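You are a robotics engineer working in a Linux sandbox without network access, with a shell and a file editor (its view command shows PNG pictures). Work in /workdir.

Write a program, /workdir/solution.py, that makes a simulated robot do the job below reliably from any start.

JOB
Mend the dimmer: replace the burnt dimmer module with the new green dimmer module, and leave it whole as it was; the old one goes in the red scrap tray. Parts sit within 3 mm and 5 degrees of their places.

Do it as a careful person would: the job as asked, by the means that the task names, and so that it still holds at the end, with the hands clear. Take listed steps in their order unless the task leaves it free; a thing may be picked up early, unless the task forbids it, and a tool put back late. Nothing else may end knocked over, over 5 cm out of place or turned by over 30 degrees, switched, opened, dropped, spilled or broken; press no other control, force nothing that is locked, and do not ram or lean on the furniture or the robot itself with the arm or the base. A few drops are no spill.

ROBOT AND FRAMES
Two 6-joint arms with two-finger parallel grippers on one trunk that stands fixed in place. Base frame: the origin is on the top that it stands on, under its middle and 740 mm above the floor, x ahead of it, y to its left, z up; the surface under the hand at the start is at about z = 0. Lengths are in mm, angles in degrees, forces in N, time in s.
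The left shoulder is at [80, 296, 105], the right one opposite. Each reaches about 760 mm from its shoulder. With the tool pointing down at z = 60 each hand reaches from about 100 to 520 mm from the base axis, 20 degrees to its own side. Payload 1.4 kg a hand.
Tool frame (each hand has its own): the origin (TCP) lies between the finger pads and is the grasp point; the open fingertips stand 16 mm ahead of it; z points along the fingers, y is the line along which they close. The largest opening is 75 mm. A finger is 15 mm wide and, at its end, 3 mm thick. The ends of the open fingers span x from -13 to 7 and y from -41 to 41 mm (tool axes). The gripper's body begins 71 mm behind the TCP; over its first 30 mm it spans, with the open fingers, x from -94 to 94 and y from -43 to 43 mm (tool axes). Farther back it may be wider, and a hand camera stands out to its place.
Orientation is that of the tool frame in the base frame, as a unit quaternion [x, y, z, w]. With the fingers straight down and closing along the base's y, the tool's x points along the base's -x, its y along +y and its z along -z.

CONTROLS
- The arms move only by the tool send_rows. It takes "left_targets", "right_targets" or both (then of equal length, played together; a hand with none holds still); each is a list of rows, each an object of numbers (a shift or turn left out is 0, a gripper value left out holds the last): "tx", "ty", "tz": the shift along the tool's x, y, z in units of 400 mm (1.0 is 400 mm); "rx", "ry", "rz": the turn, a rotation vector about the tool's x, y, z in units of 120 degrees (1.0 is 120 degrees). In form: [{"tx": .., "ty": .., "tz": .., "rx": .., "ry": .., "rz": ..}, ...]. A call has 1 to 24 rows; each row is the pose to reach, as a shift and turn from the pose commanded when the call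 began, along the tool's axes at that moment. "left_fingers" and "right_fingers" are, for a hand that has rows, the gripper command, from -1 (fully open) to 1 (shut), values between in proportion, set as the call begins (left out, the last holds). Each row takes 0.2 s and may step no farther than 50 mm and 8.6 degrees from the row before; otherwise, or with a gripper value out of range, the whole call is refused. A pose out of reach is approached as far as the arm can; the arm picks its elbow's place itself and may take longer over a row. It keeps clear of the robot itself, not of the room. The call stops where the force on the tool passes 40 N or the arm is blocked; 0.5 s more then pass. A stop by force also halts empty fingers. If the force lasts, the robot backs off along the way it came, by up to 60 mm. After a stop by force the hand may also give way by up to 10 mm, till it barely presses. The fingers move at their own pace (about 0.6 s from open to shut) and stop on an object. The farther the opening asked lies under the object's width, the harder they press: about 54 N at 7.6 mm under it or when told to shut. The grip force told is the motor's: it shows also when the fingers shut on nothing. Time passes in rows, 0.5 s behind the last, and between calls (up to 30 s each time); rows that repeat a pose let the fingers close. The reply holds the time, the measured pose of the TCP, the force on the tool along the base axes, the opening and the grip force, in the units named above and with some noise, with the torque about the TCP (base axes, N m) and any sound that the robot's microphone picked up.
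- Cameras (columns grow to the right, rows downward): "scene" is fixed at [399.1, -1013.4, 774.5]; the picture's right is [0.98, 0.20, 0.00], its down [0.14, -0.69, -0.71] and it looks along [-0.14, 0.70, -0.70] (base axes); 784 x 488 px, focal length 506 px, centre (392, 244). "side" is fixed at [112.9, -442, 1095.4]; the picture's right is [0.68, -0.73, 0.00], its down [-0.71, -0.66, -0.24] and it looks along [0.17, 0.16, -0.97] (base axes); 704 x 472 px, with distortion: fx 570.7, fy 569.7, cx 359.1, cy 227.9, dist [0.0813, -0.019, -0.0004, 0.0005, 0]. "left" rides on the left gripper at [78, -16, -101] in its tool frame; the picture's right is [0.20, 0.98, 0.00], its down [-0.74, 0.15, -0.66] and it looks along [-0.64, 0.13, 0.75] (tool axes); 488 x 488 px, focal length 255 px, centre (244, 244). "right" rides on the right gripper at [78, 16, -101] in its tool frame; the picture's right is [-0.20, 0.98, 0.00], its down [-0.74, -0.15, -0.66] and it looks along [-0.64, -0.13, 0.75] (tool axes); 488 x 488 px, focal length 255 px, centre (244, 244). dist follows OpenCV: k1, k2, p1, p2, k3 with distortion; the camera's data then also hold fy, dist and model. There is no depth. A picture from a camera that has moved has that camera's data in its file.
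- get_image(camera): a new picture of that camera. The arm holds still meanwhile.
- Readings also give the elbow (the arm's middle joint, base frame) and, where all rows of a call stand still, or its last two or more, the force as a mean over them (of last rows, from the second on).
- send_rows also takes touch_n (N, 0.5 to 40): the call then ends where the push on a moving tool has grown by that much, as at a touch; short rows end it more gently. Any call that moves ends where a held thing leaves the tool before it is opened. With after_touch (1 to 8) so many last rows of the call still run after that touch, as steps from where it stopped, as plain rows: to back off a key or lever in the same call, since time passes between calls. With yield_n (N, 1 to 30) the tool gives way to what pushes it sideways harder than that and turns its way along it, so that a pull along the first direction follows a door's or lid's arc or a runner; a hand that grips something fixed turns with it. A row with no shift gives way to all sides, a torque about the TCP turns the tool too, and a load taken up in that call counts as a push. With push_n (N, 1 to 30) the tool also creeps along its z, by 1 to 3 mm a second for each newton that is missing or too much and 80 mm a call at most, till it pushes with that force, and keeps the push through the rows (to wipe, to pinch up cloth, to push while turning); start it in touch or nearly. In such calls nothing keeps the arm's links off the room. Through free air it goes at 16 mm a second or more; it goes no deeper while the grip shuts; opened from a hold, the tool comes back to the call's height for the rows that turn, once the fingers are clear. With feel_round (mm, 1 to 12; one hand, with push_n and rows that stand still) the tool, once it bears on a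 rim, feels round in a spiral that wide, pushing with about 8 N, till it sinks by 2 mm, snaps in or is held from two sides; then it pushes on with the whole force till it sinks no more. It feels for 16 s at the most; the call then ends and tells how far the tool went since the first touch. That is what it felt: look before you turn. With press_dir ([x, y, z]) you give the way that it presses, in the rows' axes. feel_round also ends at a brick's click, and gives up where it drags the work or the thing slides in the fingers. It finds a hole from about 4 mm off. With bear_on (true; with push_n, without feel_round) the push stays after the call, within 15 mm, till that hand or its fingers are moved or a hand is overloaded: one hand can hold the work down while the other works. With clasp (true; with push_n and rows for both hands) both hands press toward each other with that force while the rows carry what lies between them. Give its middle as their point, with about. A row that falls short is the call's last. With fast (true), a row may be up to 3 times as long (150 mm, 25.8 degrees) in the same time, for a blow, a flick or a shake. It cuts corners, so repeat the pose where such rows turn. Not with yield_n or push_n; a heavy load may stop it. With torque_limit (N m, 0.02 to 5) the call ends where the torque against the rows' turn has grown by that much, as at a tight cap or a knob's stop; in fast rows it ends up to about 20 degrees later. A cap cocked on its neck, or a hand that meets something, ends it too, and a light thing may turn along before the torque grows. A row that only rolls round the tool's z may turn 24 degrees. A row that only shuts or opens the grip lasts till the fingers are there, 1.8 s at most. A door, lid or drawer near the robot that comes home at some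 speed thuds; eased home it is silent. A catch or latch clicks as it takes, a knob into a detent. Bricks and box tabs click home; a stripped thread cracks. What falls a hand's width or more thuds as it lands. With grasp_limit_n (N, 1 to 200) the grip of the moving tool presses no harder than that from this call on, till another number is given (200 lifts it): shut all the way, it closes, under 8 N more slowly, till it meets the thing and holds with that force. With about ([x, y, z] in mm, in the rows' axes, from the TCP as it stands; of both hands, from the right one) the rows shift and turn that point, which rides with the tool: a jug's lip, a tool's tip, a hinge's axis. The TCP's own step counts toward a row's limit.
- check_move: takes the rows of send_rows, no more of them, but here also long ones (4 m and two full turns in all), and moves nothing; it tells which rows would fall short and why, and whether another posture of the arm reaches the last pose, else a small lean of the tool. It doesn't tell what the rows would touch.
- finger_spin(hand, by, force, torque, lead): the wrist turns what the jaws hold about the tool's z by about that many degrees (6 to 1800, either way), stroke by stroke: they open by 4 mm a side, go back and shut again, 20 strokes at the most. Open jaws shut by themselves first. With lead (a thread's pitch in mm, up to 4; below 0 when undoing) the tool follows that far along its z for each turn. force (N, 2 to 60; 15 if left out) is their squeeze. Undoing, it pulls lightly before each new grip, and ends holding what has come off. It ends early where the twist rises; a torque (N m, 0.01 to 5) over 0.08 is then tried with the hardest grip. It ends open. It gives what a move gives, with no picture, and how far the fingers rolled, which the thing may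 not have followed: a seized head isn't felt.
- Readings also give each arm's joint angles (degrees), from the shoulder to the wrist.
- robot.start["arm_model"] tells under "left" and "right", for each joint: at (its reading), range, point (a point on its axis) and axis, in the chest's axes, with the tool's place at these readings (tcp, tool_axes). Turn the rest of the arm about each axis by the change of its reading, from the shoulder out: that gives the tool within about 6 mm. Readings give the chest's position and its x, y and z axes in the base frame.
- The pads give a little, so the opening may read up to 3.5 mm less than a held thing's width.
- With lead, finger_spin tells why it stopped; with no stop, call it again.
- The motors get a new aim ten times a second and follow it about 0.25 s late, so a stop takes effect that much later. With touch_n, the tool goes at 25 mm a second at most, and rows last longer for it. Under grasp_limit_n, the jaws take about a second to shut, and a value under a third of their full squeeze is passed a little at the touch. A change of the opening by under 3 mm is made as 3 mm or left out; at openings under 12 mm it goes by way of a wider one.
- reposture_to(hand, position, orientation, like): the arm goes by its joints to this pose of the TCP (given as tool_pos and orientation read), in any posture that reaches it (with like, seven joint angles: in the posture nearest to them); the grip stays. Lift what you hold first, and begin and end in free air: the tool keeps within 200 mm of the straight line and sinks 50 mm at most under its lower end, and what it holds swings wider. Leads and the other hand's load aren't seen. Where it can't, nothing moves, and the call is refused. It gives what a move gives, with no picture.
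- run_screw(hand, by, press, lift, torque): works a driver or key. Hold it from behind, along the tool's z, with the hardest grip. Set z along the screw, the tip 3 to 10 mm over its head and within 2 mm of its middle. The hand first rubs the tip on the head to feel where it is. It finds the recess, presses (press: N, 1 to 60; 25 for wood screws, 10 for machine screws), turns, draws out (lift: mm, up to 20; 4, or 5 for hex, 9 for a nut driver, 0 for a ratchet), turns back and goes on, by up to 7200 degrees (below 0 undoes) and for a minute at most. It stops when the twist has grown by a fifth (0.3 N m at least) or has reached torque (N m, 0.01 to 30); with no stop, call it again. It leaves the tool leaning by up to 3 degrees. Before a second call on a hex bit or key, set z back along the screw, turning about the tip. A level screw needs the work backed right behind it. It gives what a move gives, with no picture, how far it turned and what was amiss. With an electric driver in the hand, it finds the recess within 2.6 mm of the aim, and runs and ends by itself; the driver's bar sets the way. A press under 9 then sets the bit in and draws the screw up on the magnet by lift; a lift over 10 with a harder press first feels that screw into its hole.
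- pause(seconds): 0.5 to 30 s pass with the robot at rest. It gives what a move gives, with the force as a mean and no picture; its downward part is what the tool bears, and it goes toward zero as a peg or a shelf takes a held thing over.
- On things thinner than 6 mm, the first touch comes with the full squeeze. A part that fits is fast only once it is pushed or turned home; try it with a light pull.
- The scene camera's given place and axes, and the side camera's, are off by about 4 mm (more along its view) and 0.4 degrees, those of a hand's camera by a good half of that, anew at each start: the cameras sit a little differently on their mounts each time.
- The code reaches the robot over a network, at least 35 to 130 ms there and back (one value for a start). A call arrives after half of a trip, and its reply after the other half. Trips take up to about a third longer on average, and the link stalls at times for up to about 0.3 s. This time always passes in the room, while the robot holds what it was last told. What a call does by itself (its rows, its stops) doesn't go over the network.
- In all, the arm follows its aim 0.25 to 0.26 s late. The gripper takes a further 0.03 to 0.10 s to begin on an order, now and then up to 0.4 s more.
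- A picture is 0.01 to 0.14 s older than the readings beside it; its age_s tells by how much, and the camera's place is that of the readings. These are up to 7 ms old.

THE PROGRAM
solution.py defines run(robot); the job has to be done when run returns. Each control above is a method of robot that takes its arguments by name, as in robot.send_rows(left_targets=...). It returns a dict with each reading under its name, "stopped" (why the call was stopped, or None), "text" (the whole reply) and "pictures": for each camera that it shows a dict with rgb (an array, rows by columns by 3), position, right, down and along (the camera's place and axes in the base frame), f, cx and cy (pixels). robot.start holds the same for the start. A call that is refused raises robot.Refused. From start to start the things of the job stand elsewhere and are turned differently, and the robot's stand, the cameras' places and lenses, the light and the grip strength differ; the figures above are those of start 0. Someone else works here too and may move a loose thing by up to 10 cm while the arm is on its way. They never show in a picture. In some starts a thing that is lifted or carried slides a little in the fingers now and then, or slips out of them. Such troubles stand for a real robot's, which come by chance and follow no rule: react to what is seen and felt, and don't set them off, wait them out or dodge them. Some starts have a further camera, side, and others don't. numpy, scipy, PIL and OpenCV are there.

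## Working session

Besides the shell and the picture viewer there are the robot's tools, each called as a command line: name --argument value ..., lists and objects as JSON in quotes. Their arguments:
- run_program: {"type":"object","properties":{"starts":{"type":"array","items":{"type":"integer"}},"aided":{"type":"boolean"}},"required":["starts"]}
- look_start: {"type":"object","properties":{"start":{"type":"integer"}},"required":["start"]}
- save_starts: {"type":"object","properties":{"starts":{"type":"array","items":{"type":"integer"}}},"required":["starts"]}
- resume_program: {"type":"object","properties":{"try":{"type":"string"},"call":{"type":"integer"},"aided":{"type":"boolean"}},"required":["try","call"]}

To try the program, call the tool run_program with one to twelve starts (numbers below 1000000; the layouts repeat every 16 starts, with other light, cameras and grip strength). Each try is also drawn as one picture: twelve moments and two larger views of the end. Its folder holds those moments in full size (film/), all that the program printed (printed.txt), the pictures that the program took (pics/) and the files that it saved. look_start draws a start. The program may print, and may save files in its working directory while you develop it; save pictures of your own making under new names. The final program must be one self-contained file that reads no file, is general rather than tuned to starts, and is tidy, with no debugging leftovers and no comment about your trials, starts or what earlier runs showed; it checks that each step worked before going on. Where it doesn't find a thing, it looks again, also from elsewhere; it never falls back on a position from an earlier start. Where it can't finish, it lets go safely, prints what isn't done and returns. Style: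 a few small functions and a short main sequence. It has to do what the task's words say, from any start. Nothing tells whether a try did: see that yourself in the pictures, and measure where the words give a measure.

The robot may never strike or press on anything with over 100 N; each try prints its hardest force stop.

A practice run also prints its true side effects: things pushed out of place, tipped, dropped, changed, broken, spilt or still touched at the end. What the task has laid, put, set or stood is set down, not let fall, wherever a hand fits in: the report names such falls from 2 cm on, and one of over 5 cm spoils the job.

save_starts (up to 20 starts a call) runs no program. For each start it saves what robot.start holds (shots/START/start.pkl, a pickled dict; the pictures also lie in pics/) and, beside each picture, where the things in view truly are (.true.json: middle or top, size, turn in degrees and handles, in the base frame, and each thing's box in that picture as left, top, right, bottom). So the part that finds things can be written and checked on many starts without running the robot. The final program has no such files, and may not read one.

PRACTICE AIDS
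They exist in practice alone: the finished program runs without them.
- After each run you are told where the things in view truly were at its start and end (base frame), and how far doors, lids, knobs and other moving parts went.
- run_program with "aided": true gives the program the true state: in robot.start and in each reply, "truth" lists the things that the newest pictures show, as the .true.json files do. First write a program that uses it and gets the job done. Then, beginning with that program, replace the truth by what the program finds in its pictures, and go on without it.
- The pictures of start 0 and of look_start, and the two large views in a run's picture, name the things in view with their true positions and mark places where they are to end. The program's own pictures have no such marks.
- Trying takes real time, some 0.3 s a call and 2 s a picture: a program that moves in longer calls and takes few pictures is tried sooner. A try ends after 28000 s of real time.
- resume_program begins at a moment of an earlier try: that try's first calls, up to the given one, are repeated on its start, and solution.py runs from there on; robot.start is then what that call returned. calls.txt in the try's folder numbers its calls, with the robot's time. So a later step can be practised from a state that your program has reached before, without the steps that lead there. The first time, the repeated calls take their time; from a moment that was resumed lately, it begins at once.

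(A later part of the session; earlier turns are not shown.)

```bash
cd /workdir; ls; cat mk.sh; wc -l src/*; cat src/a_geom.py src/c_edges.py src/e_parts.py
```

```text
dev
mk.sh
old
pics
runs
shots
solution.py
src
start0
v
#!/bin/bash
cd /workdir; cat src/a_geom.py src/c_edges.py src/e_parts.py src/f_see.py src/b_arm.py src/g_bench.py src/h_job.py dev/log.py "$@" > solution.py; python -c "exec(open('/workdir/solution.py').read())"
   62 src/a_geom.py
  165 src/b_arm.py
   71 src/c_edges.py
   35 src/e_parts.py
  130 src/f_see.py
  206 src/g_bench.py
  382 src/h_job.py
 1051 total
"""Mend the dimmer: knob and cover off, burnt module to the tray, new module in, cover and knob on."""
import cv2
import numpy as np
from numpy.linalg import inv, norm
from scipy.spatial.transform import Rotation


class Trouble(Exception):
    """A step did not work."""


class Lost(Trouble):
    def __init__(self, thing):
        super().__init__(f'the {thing.name} is not where it was expected')
        self.thing = thing


# ---------------------------------------------------------------- poses (4 x 4, mm and degrees)

def pose(R, p):
    R, p = np.asarray(R, float), np.asarray(p, float)
    T = np.zeros(np.broadcast_shapes(R.shape[:-2], p.shape[:-1]) + (4, 4))
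    T[..., :3, :3], T[..., :3, 3], T[..., 3, 3] = R, p, 1
    return T


def turn(axis, angle):
    angle, (i, j) = np.radians(angle), {'x': (1, 2), 'y': (2, 0), 'z': (0, 1)}[axis]
    T = np.tile(np.eye(4), np.shape(angle) + (1, 1))
    T[..., i, i], T[..., i, j], T[..., j, i], T[..., j, j] = np.cos(angle), -np.sin(angle), np.sin(angle), np.cos(angle)
    return T


def shift(x=0, y=0, z=0):
    return pose(np.eye(3), np.stack(np.broadcast_arrays(x, y, z), -1))


def flat(x, y, yaw, z=0):
    return shift(x, y, z) @ turn('z', yaw)


def apply(T, points):
    return points @ np.swapaxes(T[..., :3, :3], -1, -2) + T[..., None, :3, 3]


def twist(v):
    return pose(Rotation.from_rotvec(v[3:], degrees=True).as_matrix(), v[:3])


def untwist(T):
    return np.r_[T[:3, 3], Rotation.from_matrix(T[:3, :3]).as_rotvec(degrees=True)]


def heading(T):
    return np.degrees(np.arctan2(T[..., 1, 0], T[..., 0, 0]))


def level(T):
    return flat(T[0, 3], T[1, 3], heading(T))


DOWN, HALF = turn('y', 180), turn('z', 180)


# ---------------------------------------------------------------- shapes: edges to be seen and convex solids

BOTH = (-1, 1)
BENCH, PALE, TAN, RED, GREEN, DARK, OTHER = range(1, 8)
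LIGHTER, COOLER, WARMER, WHITER = np.array([[.5, .35, .15], [0, .2, .8], [1, 0, -.8], [1, 0, 0]])
YELLOWER, GREENER, BLUER, REDDER = np.array([[.7, .3, -1], [-.3, 1, -.7], [-.3, -.6, .9], [1, -.5, -.5]])


def line(a, b, out, tint):
    """Edge points as rows: place, way along, way out, the tint that is stronger inside, and a flag."""
    a, b = np.array(a, float), np.array(b, float)
    count = max(2, int(norm(b - a) / 2 + .37))
    places = a + ((np.arange(count) + .5) / count)[:, None] * (b - a)
    return np.c_[places, np.tile(np.r_[(b - a) / norm(b - a), out, tint, 0], (count, 1))]


def rect(a, b, z, tint, x=0, y=0, corner=1.5):
    long = [line((x + corner - a, y + s * b, z), (x + a - corner, y + s * b, z), (0, s, 0), tint) for s in BOTH]
    short = [line((x + s * a, y + corner - b, z), (x + s * a, y + b - corner, z), (s, 0, 0), tint) for s in BOTH]
    return np.vstack(long + short)


def ring(r, z, tint, x=0, y=0):
    angle = np.linspace(0, 2 * np.pi, max(10, int(3 * r + .37)), endpoint=False)
    out = np.c_[np.cos(angle), np.sin(angle), 0 * angle]
    return np.c_[out * r + (x, y, z), np.cross((0, 0, 1), out), out, np.tile(np.r_[tint, 0], (len(out), 1))]


def outline(edges):
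    """Flag top edges that show only where the side below them is turned away."""
    return np.c_[edges[:, :12], np.ones(len(edges))]


def block(a, b, low, high, x=0, y=0):
    """A solid as rows: a face's normal and its distance from the origin."""
    return np.c_[np.r_[np.eye(3), -np.eye(3)], [a + x, b + y, high, a - x, b - y, -low]]


def drum(r, low, high):
    angle = np.arange(16) * np.pi / 8
    sides = np.c_[np.cos(angle), np.sin(angle), 0 * angle, 0 * angle + .98 * r]
    return np.r_[sides, [[0, 0, 1, high], [0, 0, -1, -low]]]


class Shape:
    """The origin lies under its middle; size is half length, half width and height; marks are inner edges."""

    def __init__(self, size, colour, solids, rim, marks=(), hull=None):
        self.size, self.colour, self.solids = np.array(size, float), colour, solids
        self.rim, self.marks = np.vstack(rim), np.vstack([np.zeros((0, 13)), *marks])
        self.hull = block(*size[:2], 0, size[2]) if hull is None else hull
        self.corners = np.array([(x, y, z) for x in BOTH for y in BOTH for z in (0, 1)]) * self.size

    def under(self, top, z):
        """This shape with another one seated on it at height z."""
        lifted = [solid + np.c_[0 * solid[:, :3], z * solid[:, 2]] for solid in top.solids]
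        rim, marks = top.rim + z * np.eye(13)[2], top.marks + z * np.eye(13)[2]
        edges = ([self.rim, rim], [self.marks, marks]) if top.colour == self.colour else ([self.rim], [self.marks, rim, marks])
        return Shape(np.maximum(self.size, top.size + (0, 0, z)), self.colour, self.solids + lifted, *edges)

    def entry(self, eye, points):
        """How far on the way from the eye to each point the shape is met (1 at the point, inf if never)."""
        met = np.full(len(points), np.inf)
        for solid in self.solids:
            rate = (points - eye) @ solid[:, :3].T + 1e-9
            share = (solid[:, 3] - .3 - solid[:, :3] @ eye) / rate
            near, far = np.where(rate < 0, share, 0).max(1), np.where(rate > 0, share, np.inf).min(1)
            met = np.minimum(met, np.where(near < far, near, np.inf))
        return met


FLOOR, EAR, RIM, KNOB_SEAT, SHAFT = 4, 8, 12, 34, 43
PLATE = Shape((73, 29.5, EAR), PALE, [block(73, 29.5, 0, 7.5)],
              [outline(rect(73, 29.5, 7.5, LIGHTER, corner=8)), rect(73, 29.5, .3, WARMER, corner=8)],
              [ring(2.1, 7.8, -LIGHTER, 63 * s) for s in BOTH])
BASE = Shape((73, 29.5, RIM), PALE, PLATE.solids + [block(49.8, 26.8, EAR, 11.5)], [PLATE.rim],
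             [PLATE.marks, rect(29.3, 19.3, RIM, -LIGHTER), *(ring(3.8, RIM, -LIGHTER, 39 * s) for s in BOTH)])
BOARD = [block(29, 19, 0, 18.1), drum(7.45, 18, 23.6), drum(2.9, 23, 38.5),
         *(block(4.25, 12.85, 18, 23.8, 22 * s) for s in BOTH), *(block(7.8, 2.85, 18, 22, 0, 13.9 * s) for s in BOTH)]
POT = [outline(ring(7.45, 23.6, WHITER)), outline(ring(2.7, 38.7, WHITER))]
FITTINGS = [edges for s in BOTH for edges in (
    outline(rect(4.25, 12.85, 23.8, BLUER, 22 * s, 0, 1)), rect(4.25, 12.85, 18.1, BLUER, 22 * s, 0, 1),
    rect(7.8, 2.85, 18.1, -GREENER, 0, 13.9 * s, 1), *(ring(2.6, 24.2, WHITER, 22 * s, 7 * t) for t in BOTH))]
OLD = Shape((29, 19, 39), DARK, BOARD, [outline(rect(29.1, 19.05, 18.1, -COOLER)), rect(29, 19, 1.6, -COOLER)], POT)
NEW = Shape((29, 19, 39), GREEN, BOARD, [outline(rect(29.1, 19.05, 18.1, GREENER)), rect(29.1, 19.05, 17, GREENER)],
            POT + FITTINGS + [rect(29, 19, 1.6, -COOLER)])
LID = Shape((52.5, 29.5, 25), PALE, [block(52.5, 29.5, 0, 23.9)], [outline(rect(52.5, 29.5, 23.9, LIGHTER))],
            [ring(4.2, 25, -LIGHTER), *(line((x * s, -13, 25), (x * s, 13, 25), (out * s, 0, 0), -LIGHTER)
                                        for s in BOTH for x, out in ((29.2, -1), (44.6, 1)))])
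COVER = Shape(LID.size, PALE, LID.solids, [LID.rim, rect(52.5, 29.5, 0, WARMER)], [LID.marks])
KNOB = Shape((16, 16, 18), TAN, [drum(15.5, 0, 15)], [outline(ring(15.7, 16, YELLOWER)), ring(15.7, 0, YELLOWER)])
COVERED = PLATE.under(LID, EAR)
WHOLE = COVERED.under(KNOB, KNOB_SEAT)
TRAY = Shape((65, 50, 30), RED, [block(65, 50, 0, 29)],
             [outline(rect(65, 50, 29, REDDER, corner=8)), rect(65, 50, 1, REDDER, corner=8)])
LEAFLET = Shape((210, 97, 265), PALE, [],
                [line((-210, y, z), (210, y, z), (0, .454 * s, .891 * s), LIGHTER) for y, z, s in ((-97, 0, -1), (37, 265, 1))]
                + [line((210 * s, -97, 0), (210 * s, y, z), (s, 0, 0), LIGHTER) for s in BOTH for y, z in ((37, 265), (97, 0))],
                hull=np.r_[block(210, 97, 0, 265), [[0, -.891, .454, 86]]])
FINGER = np.array([(7, 0, 16), (7, 2, 16), (8, 26, -60), (-70, 0, -60)], float)
FINGERS = Shape((0, 0, 0), DARK, [],
                [line(np.multiply(a, (1, s, 1)), np.multiply(b, (1, s, 1)), (0, out * s, 0), -COOLER) for s in BOTH
                 for a, b, out in (((-7.4, 36.45, 8), (-37.55, 38.25, -25), -1), ((7.55, 39.15, 13), (7.45, 42.2, -3), 1),
                                   ((7.7, 42.3, -10), (7.6, 54.85, -40), 1))])
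```

```bash
cd /workdir; cat src/f_see.py src/b_arm.py
```

```text
# ---------------------------------------------------------------- finding shapes in pictures

# The worth of an edge by what lies inside (rows) and outside it: not shown, bench, something else, the shape's colour.
PAIRS = np.array([[0, 0, 0, 0], [-.3, -.3, -.3, -.3], [0, .3, 0, -.1], [.2, 1, .5, .1]])


class Picture:
    """A picture with its camera's pose, each pixel's colour class, and a mask of what it shows clearly."""

    def __init__(self, data):
        self.data = data
        axes = Rotation.from_matrix(np.c_[data['right'], data['down'], data['along']])
        self.pose = pose(axes.as_matrix(), data['position'])
        self.smooth = cv2.GaussianBlur(data['rgb'].astype('f4'), (0, 0), .6)
        self.clear = np.zeros(self.smooth.shape[:2], 'u1')
        self.clear[4:-4, 4:-4] = 1
        r, g, b = np.log(self.smooth + 4).transpose(2, 0, 1)
        warm, green, light = r - b, g - (r + b) / 2, (r + g + b) / 3
        blue = (abs(warm + .42) < .25) & (abs(green - .05) < .08)
        light -= np.median(light[blue]) if blue.mean() > .05 else 4.4
        self.colour = np.select(
            [(green > .19) & (abs(warm + .3) < .55), (warm > .4) & (green < -.15), light < -.65, blue,
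             (abs(warm - .65) < .3) & (green > .04), (abs(warm - .05) < .25) & (light > .3)],
            [GREEN, RED, DARK, BENCH, TAN, PALE], OTHER).astype('u1')

    def project(self, T, points):
        """The pixels of points that are carried by pose T."""
        points = apply(inv(self.pose) @ T, points)
        xy = points[..., :2] / points[..., 2:].clip(1)
        if 'dist' in self.data:
            r2 = (xy ** 2).sum(-1, keepdims=True).clip(0, 1.5)
            xy = xy * (1 + self.data['dist'][0] * r2 + self.data['dist'][1] * r2 ** 2)
        return xy * (self.data['f'], self.data.get('fy', self.data['f'])) + (self.data['cx'] - .5, self.data['cy'] - .5)

    def classes(self, T, points):
        """The colour class at each point; 0 where the picture doesn't show it."""
        at = (self.project(T, points) + .5).clip(0, np.array(self.clear.shape[::-1]) - 1).astype(int)
        return (self.colour * self.clear)[at[..., 1], at[..., 0]]

    def hide(self, T, points):
        """Leave out the outline of these points."""
        hull = cv2.convexHull(np.int32(self.project(T, points).clip(-2000, 2000)))
        cv2.fillPoly(self.clear, [hull], 0)
        cv2.polylines(self.clear, [hull], True, 0, 5)

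    def hide_balls(self, centres, radii):
        depths = apply(inv(self.pose), centres)[:, 2]
        for at, depth, r in zip(self.project(np.eye(4), centres), depths, radii):
            if depth > r and abs(at).max() < 1200:
                cv2.circle(self.clear, np.int32(at).tolist(), int(self.data['f'] * (r + 6) / depth), 0, -1)


def likeness(picture, shape, poses, edges, margin):
    """How well these edges part the shape's colour from the bench, at each pose."""
    kind = np.full(8, 2)
    kind[shape.colour], kind[BENCH], kind[0] = 3, 1, 0
    inside, outside = (kind[picture.classes(poses, edges[:, :3] + s * margin * edges[:, 6:9])] for s in BOTH)
    score = PAIRS[inside, outside].mean(-1)
    if shape.colour != PALE:
        score -= (picture.classes(poses, edges[:12, :3] + 2 * shape.size[1] * edges[:12, 6:9]) == shape.colour).mean(-1)
    return score


def search(pictures, shape, middle, span, height=0):
    """Where, within span of the middle, the shape lies on the bench by its colour, and how well it matches."""
    rng, step = np.random.default_rng(0), .4 * shape.size[1]
    count = min(int(12 * span[0] * span[1] * shape.size[0] / step ** 3), 150000)
    tries = rng.uniform(-1, 1, (count, 4)) * (*span, 180, 0) + (*middle[:2], 0, 0)
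    for scale, kept in ((1, 200), (.7, 100), (.5, 50), (.35, 25), (.25, 12), (.18, 8), (.12, 5), (.12, 1)):
        edges = rng.permutation(shape.rim)[:int(30 / scale)]
        poses, margin = flat(*tries.T), max(scale * step, 3)
        scores = norm([likeness(picture, shape, poses, edges, margin).clip(0) for picture in pictures], axis=0)
        best = tries[np.argsort(-scores)[:kept]]
        near = best.repeat(15, 0) + rng.normal(size=(15 * kept, 4)) * (.6 * step, .6 * step, 12, height) * scale
        tries = np.vstack([best + (0, 0, yaw, 0) for yaw in (0, 90, 180)] + [near])
    return flat(*best[0]), scores.max()


def find_edges(picture, edges, T, reach):
    """For each edge point: the nearest such edge in the picture, its normal there, and a weight."""
    at, along, out = (picture.project(T, edges[:, :3] + d) for d in (0, .1 * edges[:, 3:6], .1 * edges[:, 6:9]))
    normal = (along - at)[:, ::-1] * (-1, 1)
    normal *= (np.where((normal * (out - at)).sum(1) < 0, -1, 1) / norm(normal, axis=1))[:, None]
    steps = np.arange(-reach - 1, reach + 1.1, .5)
    grid = (at[:, None] + steps[:, None] * normal[:, None]).astype('f4')
    across = cv2.remap(picture.smooth, grid, None, cv2.INTER_CUBIC, borderMode=cv2.BORDER_REPLICATE)
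    tint = (across * edges[:, None, 9:12]).sum(2)
    drop, steps = tint[:, :-4] - tint[:, 4:], steps[3:-3]
    a, b, c = drop[:, :-2], drop[:, 1:-1], drop[:, 2:]
    peaks = (b >= a) * (b > c) * b.clip(0)
    best = np.arange(len(at)), (peaks * np.exp(-.5 * (steps / reach) ** 2)).argmax(1)
    offset = steps[best[1]] + .25 * (a - c)[best] / np.minimum((a - 2 * b + c)[best], -1e-6)
    weight = (peaks[best] / 20).clip(0, 1) * (peaks[best] > 5)
    return at + normal * offset.clip(-reach, reach)[:, None], normal, weight


def edges_in_view(picture, shape, T):
    edges, eye = np.r_[shape.rim, shape.marks], (inv(T) @ picture.pose)[:3, 3]
    facing = ((eye - edges[:, :3]) * edges[:, 6:9]).sum(1) * edges[:, 12] > 0
    return edges[(picture.classes(T, edges[:, :3]) > 0) & ~facing & (shape.entry(eye, edges[:, :3]) > 1)]


def fit(picture, shape, guess, reaches=(8, 6, 4, 3, 2, 2), doubt=(10, 10, 10, 3, 3, 3)):
    """The shape's pose near the guess by its edges, and the share of them that the picture bears out."""
    T, prior = guess, np.diag(1 / np.array(doubt, float) ** 2)
    probes = np.array([twist(v) for v in np.r_[np.zeros((1, 6)), np.eye(6) * 1e-3]])
    for reach in reaches:
        seen = edges_in_view(picture, shape, T)
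        if len(seen) < 15:
            return guess, 0
        found, normal, weight = find_edges(picture, seen, T, reach)
        for narrow in (3, 6, 9, 12):
            miss = ((picture.project(T @ probes, seen[:, :3]) - found) * normal).sum(-1)
            slope, miss = (miss[1:] - miss[0]) / 1e-3, miss[0]
            trust = weight / (1 + (miss / max(.4, reach / narrow)) ** 2) ** 2
            pull = slope @ (trust * miss) + prior @ untwist(inv(guess) @ T)
            T = T @ twist(-np.linalg.solve((slope * trust) @ slope.T + prior, pull))
    return T, np.sum((weight > 0) & (abs(miss) < 1)) / max(len(seen), min(40, len(shape.rim) / 3))


def best_fit(picture, shape, guess, **options):
    """The best of the fits from the guess and from round about it."""
    best = guess, 0
    for nudge in [(0, 0, 0)] + [4 * k * s * axis for k in (1, 2) for axis in np.eye(3) for s in BOTH]:
        best = max(best, fit(picture, shape, guess @ shift(*nudge), **options), key=lambda result: result[1])
        if best[1] > .88:
            break
    return best


# ---------------------------------------------------------------- the arms

UPPER, FORE, WRIST, BEND = 264, 252.25, 74, 13.76
REACH = np.array([44, 0, 166.3])
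LIMITS = np.array([[-150, 150], [-88, 118], [15, 175], [-88, 88], [-88, 88], [-118, 118]])
STIFFNESS = np.array([80, 80, 80, 10, 10, 10.])    # N m a radian
STICTION = np.array([.22, .75, .7, .65, .72, .45])    # degrees by which a turning joint trails its aim


def links(side, q):
    """Shoulder, elbow, wrist joint and wrist centre, and the tool's pose, at joint angles q."""
    swing, lift, bend, pitch, sway, roll = np.moveaxis(np.asarray(q, float), -1, 0)
    slopes = np.radians([lift, lift + bend - BEND, lift + bend + pitch])
    out = np.r_[[0 * swing], (np.sin(slopes).T * [UPPER, FORE, WRIST]).T].cumsum(0) + 20
    up = np.r_[[0 * swing], (np.cos(slopes).T * [UPPER, FORE, WRIST]).T].cumsum(0) + 105
    joints = np.stack([60 + out * np.cos(np.radians(swing)), 300 * side + out * np.sin(np.radians(swing)), up], -1)
    R = (turn('z', swing) @ turn('y', lift + bend + pitch) @ turn('x', -sway) @ turn('z', roll))[..., :3, :3]
    return joints, pose(R, joints[3] + R @ REACH)


def fk(side, q):
    return links(side, q)[1]


def ik(side, T):
    """Joint angles for tool poses; out of reach, the elbow reads as straight."""
    x, y, z = np.moveaxis(T[..., :3, 3] - T[..., :3, :3] @ REACH - (60, 300 * side, 105), -1, 0)
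    swing = np.degrees(np.arctan2(y, x))
    R = turn('z', -swing) @ T
    pitch = np.arctan2(R[..., 0, 2], R[..., 2, 2]) % (2 * np.pi)
    out, up = np.hypot(x, y) - 20 - WRIST * np.sin(pitch), z - WRIST * np.cos(pitch)
    bend = np.arccos(np.clip((out ** 2 + up ** 2 - UPPER ** 2 - FORE ** 2) / (2 * UPPER * FORE), -1, 1))
    lift = np.arctan2(out, up) - np.arctan2(FORE * np.sin(bend), UPPER + FORE * np.cos(bend))
    sway, roll = np.arcsin(R[..., 1, 2].clip(-1, 1)), np.arctan2(R[..., 1, 0], R[..., 1, 1])
    return np.stack([swing, *np.degrees([lift, bend, pitch - lift - bend, sway, roll])], -1) + [0, 0, BEND, -BEND, 0, 0]


def slack(q):
    """Degrees left to the nearest joint limit."""
    return np.minimum(q - LIMITS[:, 0], LIMITS[:, 1] - q).min(-1)


def jacobian(side, q):
    T = fk(side, q + np.r_[np.zeros((1, 6)), np.eye(6) * 1e-3])
    spin = Rotation.from_matrix(T[1:, :3, :3] @ T[0, :3, :3].T).as_rotvec()
    return np.c_[(T[1:, :3, 3] - T[0, :3, 3]) / 1000, spin].T / np.radians(1e-3)


def hand_balls(side, opening):
    """The gripper and its camera as balls (x, y, z, radius) in the tool's frame, the fingers first."""
    finger = [(-3, 1, 11, 6), (-8, 2, -5, 11), (-8, 5, -25, 13), (-28, 5, -25, 13),
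              (-8, 10, -50, 17), (-38, 10, -50, 17), (-70, 10, -55, 17)]
    half = [(x, y + opening / 2, z, r) for x, y, z, r in finger]
    half += [(x, max(28, opening / 2 + 14), -78, 20) for x in (-12, -44, -76)]
    return np.array([(x, y * s, z, r) for x, y, z, r in half for s in (-1, 1)] + [(-44, 0, z, 34) for z in (-90, -125, -160)]
                    + [(84, -16 * side, -106, 20), (50, -11 * side, -112, 10), (20, -7 * side, -118, 10)])


class Arm:
    """All places are in the frame of this arm's own readings, which its camera shares."""

    def __init__(self, robot, name):
        self.robot, self.name, self.side = robot, name, 1 if name == 'left' else -1
        self.load, self.held, self.heard, self.skew = None, None, '', np.eye(4)
        self.read(robot.start)
        picture = Picture(robot.start['pictures'][name])
        self.told = self.mount = inv(self.pose) @ picture.pose
        self.calibrated = .5
        self.own(picture)
        self.aim, self.goal, self.drag = self.pose, self.q, np.zeros(6)
        self.read(robot.reposture_to(hand=name, position=self.aim[:3, 3].tolist(),
                                     orientation=Rotation.from_matrix(self.aim[:3, :3]).as_quat().tolist()))

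    def read(self, reply):
        self.pose = pose(Rotation.from_quat(reply[self.name + '_orientation']).as_matrix(), reply[self.name + '_tool_pos'])
        self.q, self.width = ik(self.side, self.pose), reply[self.name + '_gripper_width']
        self.wrench = np.r_[reply[self.name + '_force'], reply[self.name + '_torque']]
        self.heard += ''.join(line for line in reply['text'].split('\n') if line.startswith('heard'))

    def balls(self, q, opening):
        """Centres and radii of balls that fill the hand, its load and the limbs, at joint angles q."""
        (shoulder, elbow, wrist, centre), tool = links(self.side, q)
        hand = hand_balls(self.side, opening)
        if self.load:
            points = apply(self.held, np.r_[self.load.shape.corners[::2], self.load.shape.rim[::20, :3]])
            hand = np.r_[hand, np.c_[points, np.zeros(len(points))]]
        limbs = [shoulder + (elbow - shoulder) * t for t in np.linspace(.3, 1, 5)]
        limbs += [elbow + (wrist - elbow) * t for t in np.linspace(.2, 1, 5)]
        limbs += [centre - 62 * (turn('z', q[..., 0]) @ turn('y', q[..., 1:4].sum(-1)))[..., :3, 0]]
        centres = np.concatenate([apply(tool, hand[:, :3]), np.stack(limbs, -2)], -2)
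        return apply(self.skew, centres), np.r_[hand[:, 3], [42] * 10, 35]

    def send(self, rows, **options):
        """Command these joint angles, one set a row."""
        for start in range(0, len(rows), 24):
            way = fk(self.side, rows[start:start + 24])
            steps = [untwist(T) / np.repeat([400, 120], 3) for T in inv(self.aim) @ way]
            targets = [dict(zip(('tx', 'ty', 'tz', 'rx', 'ry', 'rz'), step.tolist())) for step in steps]
            reply = self.robot.send_rows(**{self.name + '_targets': targets}, **options)
            self.read(reply)
            self.aim = way[-1]
            if reply['stopped']:
                self.aim, self.goal, self.drag = self.pose, self.q, np.zeros(6)
                raise Trouble(f"the {self.name} arm was stopped: {reply['stopped']}")

    def run(self, way, pace=32):
        """Go through these joint angles at pace mm a row, leading each joint by its friction."""
        if slack(np.array(way)).min() < -1.5:
            raise Trouble(f'the {self.name} arm cannot reach there')
        rows = []
        for q in way:
            T = fk(self.side, np.linspace(self.goal, q, 9))
            steps = np.abs([untwist(U) for U in inv(T[:-1]) @ T[1:]])
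            count = 8 * max(norm(steps[:, :3], axis=1).max() / pace, norm(steps[:, 3:], axis=1).max() / min(pace, 5.5))
            for goal in np.linspace(self.goal, q, int(count) + 2)[1:]:
                self.goal, self.drag = goal, (self.drag + 10 * (goal - self.goal)).clip(-STICTION, STICTION)
                rows.append(self.goal + self.drag)
        self.send(rows + rows[-1:] * 2)

    def glide(self, *poses, pace=8):
        """Move by straight lines from where the tool is through these poses."""
        way = []
        for start, end in zip((self.pose, *poses), poses):
            v = untwist(inv(start) @ end)
            way += [start @ twist(v * t) for t in np.linspace(0, 1, int(norm(v) / 15) + 2)[1:]]
        self.run(ik(self.side, np.array(way)) + self.goal - self.q, pace)

    def settle(self, T):
        """Come down to T with each joint turning the same way every time, which repeats closely."""
        high, near, low = ik(self.side, shift(z=(18, 6, 0)) @ T)
        back = np.where(low > near - .005, 1, -1) * (1, 2, 2, 2, 2, 2)
        start = ik(self.side, shift(z=max(0, T[2, 3] + 12 - self.pose[2, 3])) @ self.pose)
        self.run(np.array([start, high - back, near, low]) + self.goal - self.q, 5)

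    def press(self, force, point):
        """Press straight down through this point."""
        wanted = np.r_[0, 0, force, np.cross(point - self.pose[:3, 3], (0, 0, force)) / 1000]
        self.run([self.goal - np.degrees(jacobian(self.side, self.q).T @ (wanted - self.wrench) / STIFFNESS)], 6)

    def relax(self):
        self.run([self.q], 6)

    def grip(self, opening):
        self.send([self.goal + self.drag] * 5, **{self.name + '_fingers': float(1 - 2 * opening / 75)})

    def own(self, picture):
        """Give a hand picture its camera's true place, found from the open fingers, and leave the fingers out."""
        if self.width > 73 and self.calibrated < .9:
            tool, share = fit(picture, FINGERS, self.pose, (14, 10, 6, 4, 3, 2), (3, 3, 3, .2, .2, .2))
            if share > self.calibrated:
                self.mount, self.calibrated = inv(tool) @ picture.pose, share
        picture.pose = self.pose @ self.mount
        picture.clear[335:] = 0
        for s in BOTH:
            picture.hide(self.pose, (FINGER + (0, self.width / 2, 0)) * (1, s, 1))
        self.picture = picture

    def look(self):
        picture = Picture(self.robot.get_image(camera=self.name)['pictures'][self.name])
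        self.pose = picture.pose @ inv(self.told)
        self.q = ik(self.side, self.pose)
        self.own(picture)
        return picture
```

```bash
cd /workdir; cat src/g_bench.py; cat dev/log.py dev/lib.py
```

```text
# ---------------------------------------------------------------- the bench: what lies where, and keeping clear of it

POSTS = np.array([(25 - .35 * z, 0, z, 24) for z in range(90, 600, 25)] + [(0, 0, z, 45) for z in (15, 55)]
                 + [(-145, 40 * s, 665, 65) for s in BOTH] + [(60, 300 * s, z, 42) for s in BOTH for z in (20, 60, 105)])
CELL, CORNER = 10, np.array([-300, -900])
CELLS = np.dstack([*np.mgrid[:120, :180] * CELL + CORNER[:, None, None], np.zeros((120, 180))])
VIEW_HEIGHT = 110
VIEWS = ((0, 0), (0, 85), (0, -85), (80, 0), (-80, 0))


class Thing:
    """grip is the height of the tool's origin in a grasp; seat and fitted tell how a part sits on the dimmer."""

    def __init__(self, name, shape, grip=0, seat=0, fitted=None):
        self.name, self.shape, self.grip, self.seat, self.fitted = name, shape, grip, seat, fitted
        self.pose = None


def gap(one, other):
    (a, ra), (b, rb) = one, other
    square = (a ** 2).sum(-1)[..., :, None] + (b ** 2).sum(-1)[..., None, :] - 2 * a @ np.swapaxes(b, -1, -2)
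    return (np.sqrt(square.clip(0)) - ra[:, None] - rb).min((-1, -2))


def outside(thing, points):
    """How far the points lie outside the thing's hull."""
    return (apply(inv(thing.pose), points) @ thing.shape.hull[:, :3].T - thing.shape.hull[:, 3]).max(-1)


def cell(grid, points):
    at = ((points[..., :2] - CORNER) / CELL + .5).clip(0, np.array(grid.shape) - 1).astype(int)
    return grid[at[..., 0], at[..., 1]]


class Bench:
    def __init__(self, robot):
        self.robot, self.arms = robot, [Arm(robot, 'left'), Arm(robot, 'right')]
        self.things, self.holder = [], None
        self.bare = np.zeros(CELLS.shape[:2], bool)
        self.heights = np.full(self.bare.shape, 60)

    def other(self, arm):
        return self.arms[arm is self.arms[0]]

    def note(self, picture, arm=None):
        """Leave the robot out of a picture and note where it shows bare bench."""
        picture.hide_balls(POSTS[:, :3], POSTS[:, 3])
        for each in self.arms:
            if each is not arm:
                picture.hide_balls(*each.balls(each.q, each.width))
        near = norm(CELLS - picture.pose[:3, 3], axis=-1) < (330 if arm else 2000)
        self.bare |= near & (picture.classes(np.eye(4), CELLS) == BENCH)
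        known = np.any([self.bare] + [outside(thing, CELLS) < 50 for thing in self.things], 0)
        self.heights = 60 * cv2.dilate(np.uint8(~known), np.ones((5, 5), 'u1'))
        return picture

    def look(self, arm):
        """A hand picture; the pose of the load in the hand is fitted anew, and the load is left out."""
        picture = self.note(arm.look(), arm)
        if arm.load:
            shape = arm.load.shape
            if arm.width < 2 * shape.size[1] - 6:
                raise Trouble(f'the {arm.load.name} has left the fingers')
            found, share = best_fit(picture, shape, arm.pose @ arm.held, reaches=(6, 4, 3, 2, 2))
            log('  held', arm.load.name, share, untwist(inv(arm.pose) @ found @ DOWN))
            if share > .6:
                arm.held = inv(arm.pose) @ found
            picture.hide(arm.pose @ arm.held, np.r_[shape.rim, shape.marks][:, :3] * (1.04, 1.04, 1))
        return picture

    def survey(self, wanted):
        """Find these things roughly, from the first pictures and from more with the arms drawn back."""
        fixed = [name for name in ('scene', 'side') if name in self.robot.start['pictures']]
        pictures = [self.note(Picture(self.robot.start['pictures'][name])) for name in fixed]
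        pictures += [self.note(arm.picture, arm) for arm in self.arms]
        leaflet = Thing('leaflet', LEAFLET)
        leaflet.pose, _ = search(pictures, LEAFLET, (350, 0), (420, 750))
        self.things = [leaflet]
        for arm in self.arms:
            arm.run([np.r_[arm.q[0], -20, 95, 65, 0, 0]])
            self.rest(arm)
        pictures += [self.note(Picture(self.robot.get_image(camera=name)['pictures'][name])) for name in fixed]
        self.things, doubtful = [], []
        for thing in [leaflet] + wanted:
            thing.pose, score = search(pictures, thing.shape, (350, 0), (420, 750))
            log('survey', thing.name, score, untwist(thing.pose))
            self.things.append(thing)
            doubtful += [thing] * bool(score < .3 and thing is not leaflet)
            for picture in pictures:
                picture.hide(thing.pose, LEAFLET.rim[::9, :3] if thing is leaflet else thing.shape.corners)
        for thing in doubtful:
            self.sweep(thing)

    def clearance(self, arm, q, beside=(), opening=75):
        """The least gap round the arm at each q; the fingers may come close to the things beside them."""
        centres, radii = balls = arm.balls(q, opening)
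        other = self.other(arm)
        gaps = [gap(balls, (POSTS[:, :3], POSTS[:, 3])) - 5]
        if other is self.holder or not beside:
            gaps.append(gap(balls, other.balls(other.q, other.width)) - (0 if other is self.holder else 15))
        apart = [outside(thing, centres) - radii - 20 * (thing.shape is LEAFLET) for thing in self.things if thing not in beside]
        floor = centres[..., 2] - radii - (0 if beside else cell(self.heights, centres))
        if beside:
            floor = floor[..., np.r_[8:26, -11:0]] + 10
        return np.min(gaps + [each.min(-1) for each in apart + [floor]], 0)

    def room(self, arm, tools, beside):
        """How well the arm can work at these tool poses and above them: up to 40, below 0 if it can't."""
        above = shift(z=np.maximum(VIEW_HEIGHT - tools[:, 2, 3], 30)) @ tools
        q = ik(arm.side, np.array([tools, above]))
        room = np.minimum(3 * slack(q).min(0) - 6, 40)
        able = room > 0
        if able.any():
            room[able] = np.minimum(room[able], self.clearance(arm, q[:, able], beside).min(0))
        return room

    def travel(self, arm, goal):
        """Go to a tool pose or to joint angles by a short way that keeps clear."""
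        start, goal = arm.q, ik(arm.side, goal) if goal.shape == (4, 4) else goal
        rng, routes = np.random.default_rng(0), np.linspace(start, goal, 4)[None]
        for spread in (20, 12, 6, 0):
            q = np.linspace(routes[:, :-1], routes[:, 1:], 14, axis=2)
            gaps = self.clearance(arm, q, opening=arm.width)
            need = max(gaps[0, (0, -1), (0, -1)].min(), -30)
            lengths = norm(np.diff(routes, axis=1) * (1, 1, 1, .4, .4, .2), axis=-1)
            best = (lengths * (1 + ((25 - gaps).clip(0) ** 2).mean(-1) / 25)).sum(1).argmin()
            route, least = routes[best], gaps[best].min()
            if not spread or least > min(25, need - 2):
                break
            noise = rng.normal(size=(60, 4, 6)) * rng.uniform(.3, 1.5, (60, 1, 1)) * (.6, 1, 1, .5, .3, .3) * spread
            noise[..., 3] -= (noise[..., 1] + noise[..., 2]) / 2
            routes = np.r_[route[None], route + noise * np.c_[[0, 1, 1, 0]]]
            routes[:, 1:3] = routes[:, 1:3].clip(*(LIMITS + (2, -2)).T)
        log('  travel', arm.name, 'spread', spread, 'least', least, 'ends', need)
        if least < min(0, need - 15):
            raise Trouble(f'no clear way for the {arm.name} arm')
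        arm.run(route[1:] if spread < 20 else [goal], 24 if arm.load else 32)

    def rest(self, arm):
        swings = np.arange(0, 110, 10)
        q = np.array([(swing * arm.side, -20, 95, 65, 0, 0) for swing in swings], float)
        q = q[(self.clearance(arm, q).clip(max=50) - .1 * abs(swings - 60)).argmax()]
        if abs(q - arm.q).max() > 5:
            self.travel(arm, q)

    def use(self, arm):
        """Make way for this arm."""
        if self.other(arm) is not self.holder:
            self.rest(self.other(arm))

    def spot(self, picture, thing, span=150):
        """Update the thing's pose from a hand picture, if it shows the thing within span of its last place."""
        found, share = fit(picture, thing.shape, thing.pose)
        if share < .88:
            for each in self.things:
                if each is not thing and each.shape.colour == thing.shape.colour and each.shape is not LEAFLET:
                    picture.hide(each.pose, each.shape.corners)
            guess, score = search([picture], thing.shape, thing.pose[:3, 3], (span, span), 12)
            swivel = heading(inv(guess) @ thing.pose)
            guess = guess @ turn('z', swivel if thing.shape is KNOB else 180 * round(swivel / 180))
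            found, share = max((found, share), best_fit(picture, thing.shape, guess, reaches=(12, 8, 6, 4, 3, 2, 2)),
                               key=lambda result: result[1])
        log('  spot', thing.name, share, untwist(found), picture=(picture, thing.shape, found))
        if share > .7 and found[2, 2] > .98 and abs(found[2, 3]) < 40:
            thing.pose = found
            return True

    def locate(self, arm, thing, tool):
        """Bring the tool to this pose relative to the thing, as the hand camera shows the thing."""
        for x, y in VIEWS:
            view = level(thing.pose) @ tool
            view = level(view) @ shift(-x, y) @ inv(level(view)) @ view
            q = ik(arm.side, view)
            if slack(q) > 0 and (x == y == 0 or self.clearance(arm, q) > 5):
                self.travel(arm, q)
                if self.spot(self.look(arm), thing):
                    return
        raise Lost(thing)

    def sweep(self, thing):
        """Look for a thing with both hand cameras, all over their reach."""
        views = [(arm, np.array([swing * arm.side, lift, bend, 178 - lift - bend, 0, 0]))
                 for arm in self.arms if arm is not self.holder
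                 for swing in range(-60, 121, 30) for lift, bend in ((-10, 118), (25, 76))]
        last = thing.pose
        for arm, q in sorted(views, key=lambda view: norm((fk(view[0].side, view[1]) - last)[:2, 3])):
            if self.clearance(arm, q, [thing]) > 10:
                self.use(arm)
                self.travel(arm, q)
                thing.pose = flat(*arm.pose[:2, 3], heading(last))
                if self.spot(self.look(arm), thing, 220):
                    return
                thing.pose = last
        raise Trouble(f'the {thing.name} is nowhere to be seen')

    def free_places(self, thing, step=30, margin=45):
        """Poses on bare bench where the thing would lie clear of all others."""
        others = np.min([outside(each, CELLS) for each in self.things if each is not thing], 0)
        bare = self.bare | (outside(thing, CELLS) < 40)
        space = np.minimum(cv2.distanceTransform(np.uint8(bare), cv2.DIST_L2, 3) * CELL + 15, others)
        x, y = CELLS[::3, ::3][space[::3, ::3] > margin + thing.shape.size[1]].T[:2]
        near = np.hypot(x - 60, abs(y) - 300) < 520
        places = flat(x[near, None], y[near, None], np.arange(0, 360, step)).reshape(-1, 4, 4)
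        return places[cell(space, apply(places, thing.shape.corners)).min(-1) > margin]


import pickle as _pk, time as _tm
np.set_printoptions(precision=2, suppress=True, linewidth=200)
_N = [0]
def log(*a, picture=None):
    tag = ''
    if picture:
        p, shape, W = picture; tag = f'[p{_N[0]}]'
        _pk.dump(dict(data=p.data, pose=p.pose, clear=np.packbits(p.clear), W=W, rim=shape.rim, marks=shape.marks, solids=shape.solids, size=shape.size, colour=shape.colour), open(f'p{_N[0]}.pkl', 'wb')); _N[0] += 1
    print(*[round(x, 2) if isinstance(x, float) else x for x in a], tag)
import pickle,sys,json,glob,time
for f in ('a_geom','c_edges','e_parts','f_see','b_arm','g_bench','h_job'): exec(open(f'/workdir/src/{f}.py').read())
np.set_printoptions(precision=2, suppress=True, linewidth=170)
S=sorted(int(p.split('/')[-1]) for p in glob.glob('/workdir/shots/*'))
def truth(s):
    out={}
    for f in glob.glob(f'/workdir/shots/{s}/pics/*.true.json'):
        for t in json.load(open(f))['things']:
            if 'centre' in t: out[t['name']]=flat(*t['centre'][:2],t['yaw'])
    return out
def sheet(ims,cols,out='/workdir/v/m.png',sc=1):
    ims=list(ims)
    while len(ims)%cols: ims.append(np.zeros_like(ims[0]))
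    im=np.vstack([np.hstack(ims[i:i+cols]) for i in range(0,len(ims),cols)])
    cv2.imwrite(out,cv2.resize(im,None,fx=sc,fy=sc,interpolation=cv2.INTER_AREA))
def draw(p,shape,W,size=600):
    V=edges_in_view(p,shape,W); uv=p.project(W,V[:,:3]); f,n,w=find_edges(p,V,W,2); e=((f-uv)*n).sum(1)
    lo=np.maximum(uv.min(0)-20,0).astype(int); hi=(uv.max(0)+20).astype(int)
    im=np.ascontiguousarray((p.data['rgb']*(.6+.4*p.clear[...,None])).astype('u1')[lo[1]:hi[1],lo[0]:hi[0],::-1]); sc=size/max(im.shape[:2])
    im=cv2.resize(im,None,fx=sc,fy=sc,interpolation=cv2.INTER_CUBIC)
    for q,a,b in zip(uv,e,w): cv2.circle(im,tuple(np.int32((q-lo+.5)*sc)),2,(0,255,0) if b>0 and abs(a)<.4 else (0,255,255) if b>0 and abs(a)<1 else (0,0,255),-1)
    return cv2.copyMakeBorder(im,0,max(0,size-im.shape[0]),0,max(0,size-im.shape[1]),0)[:size,:size]
```

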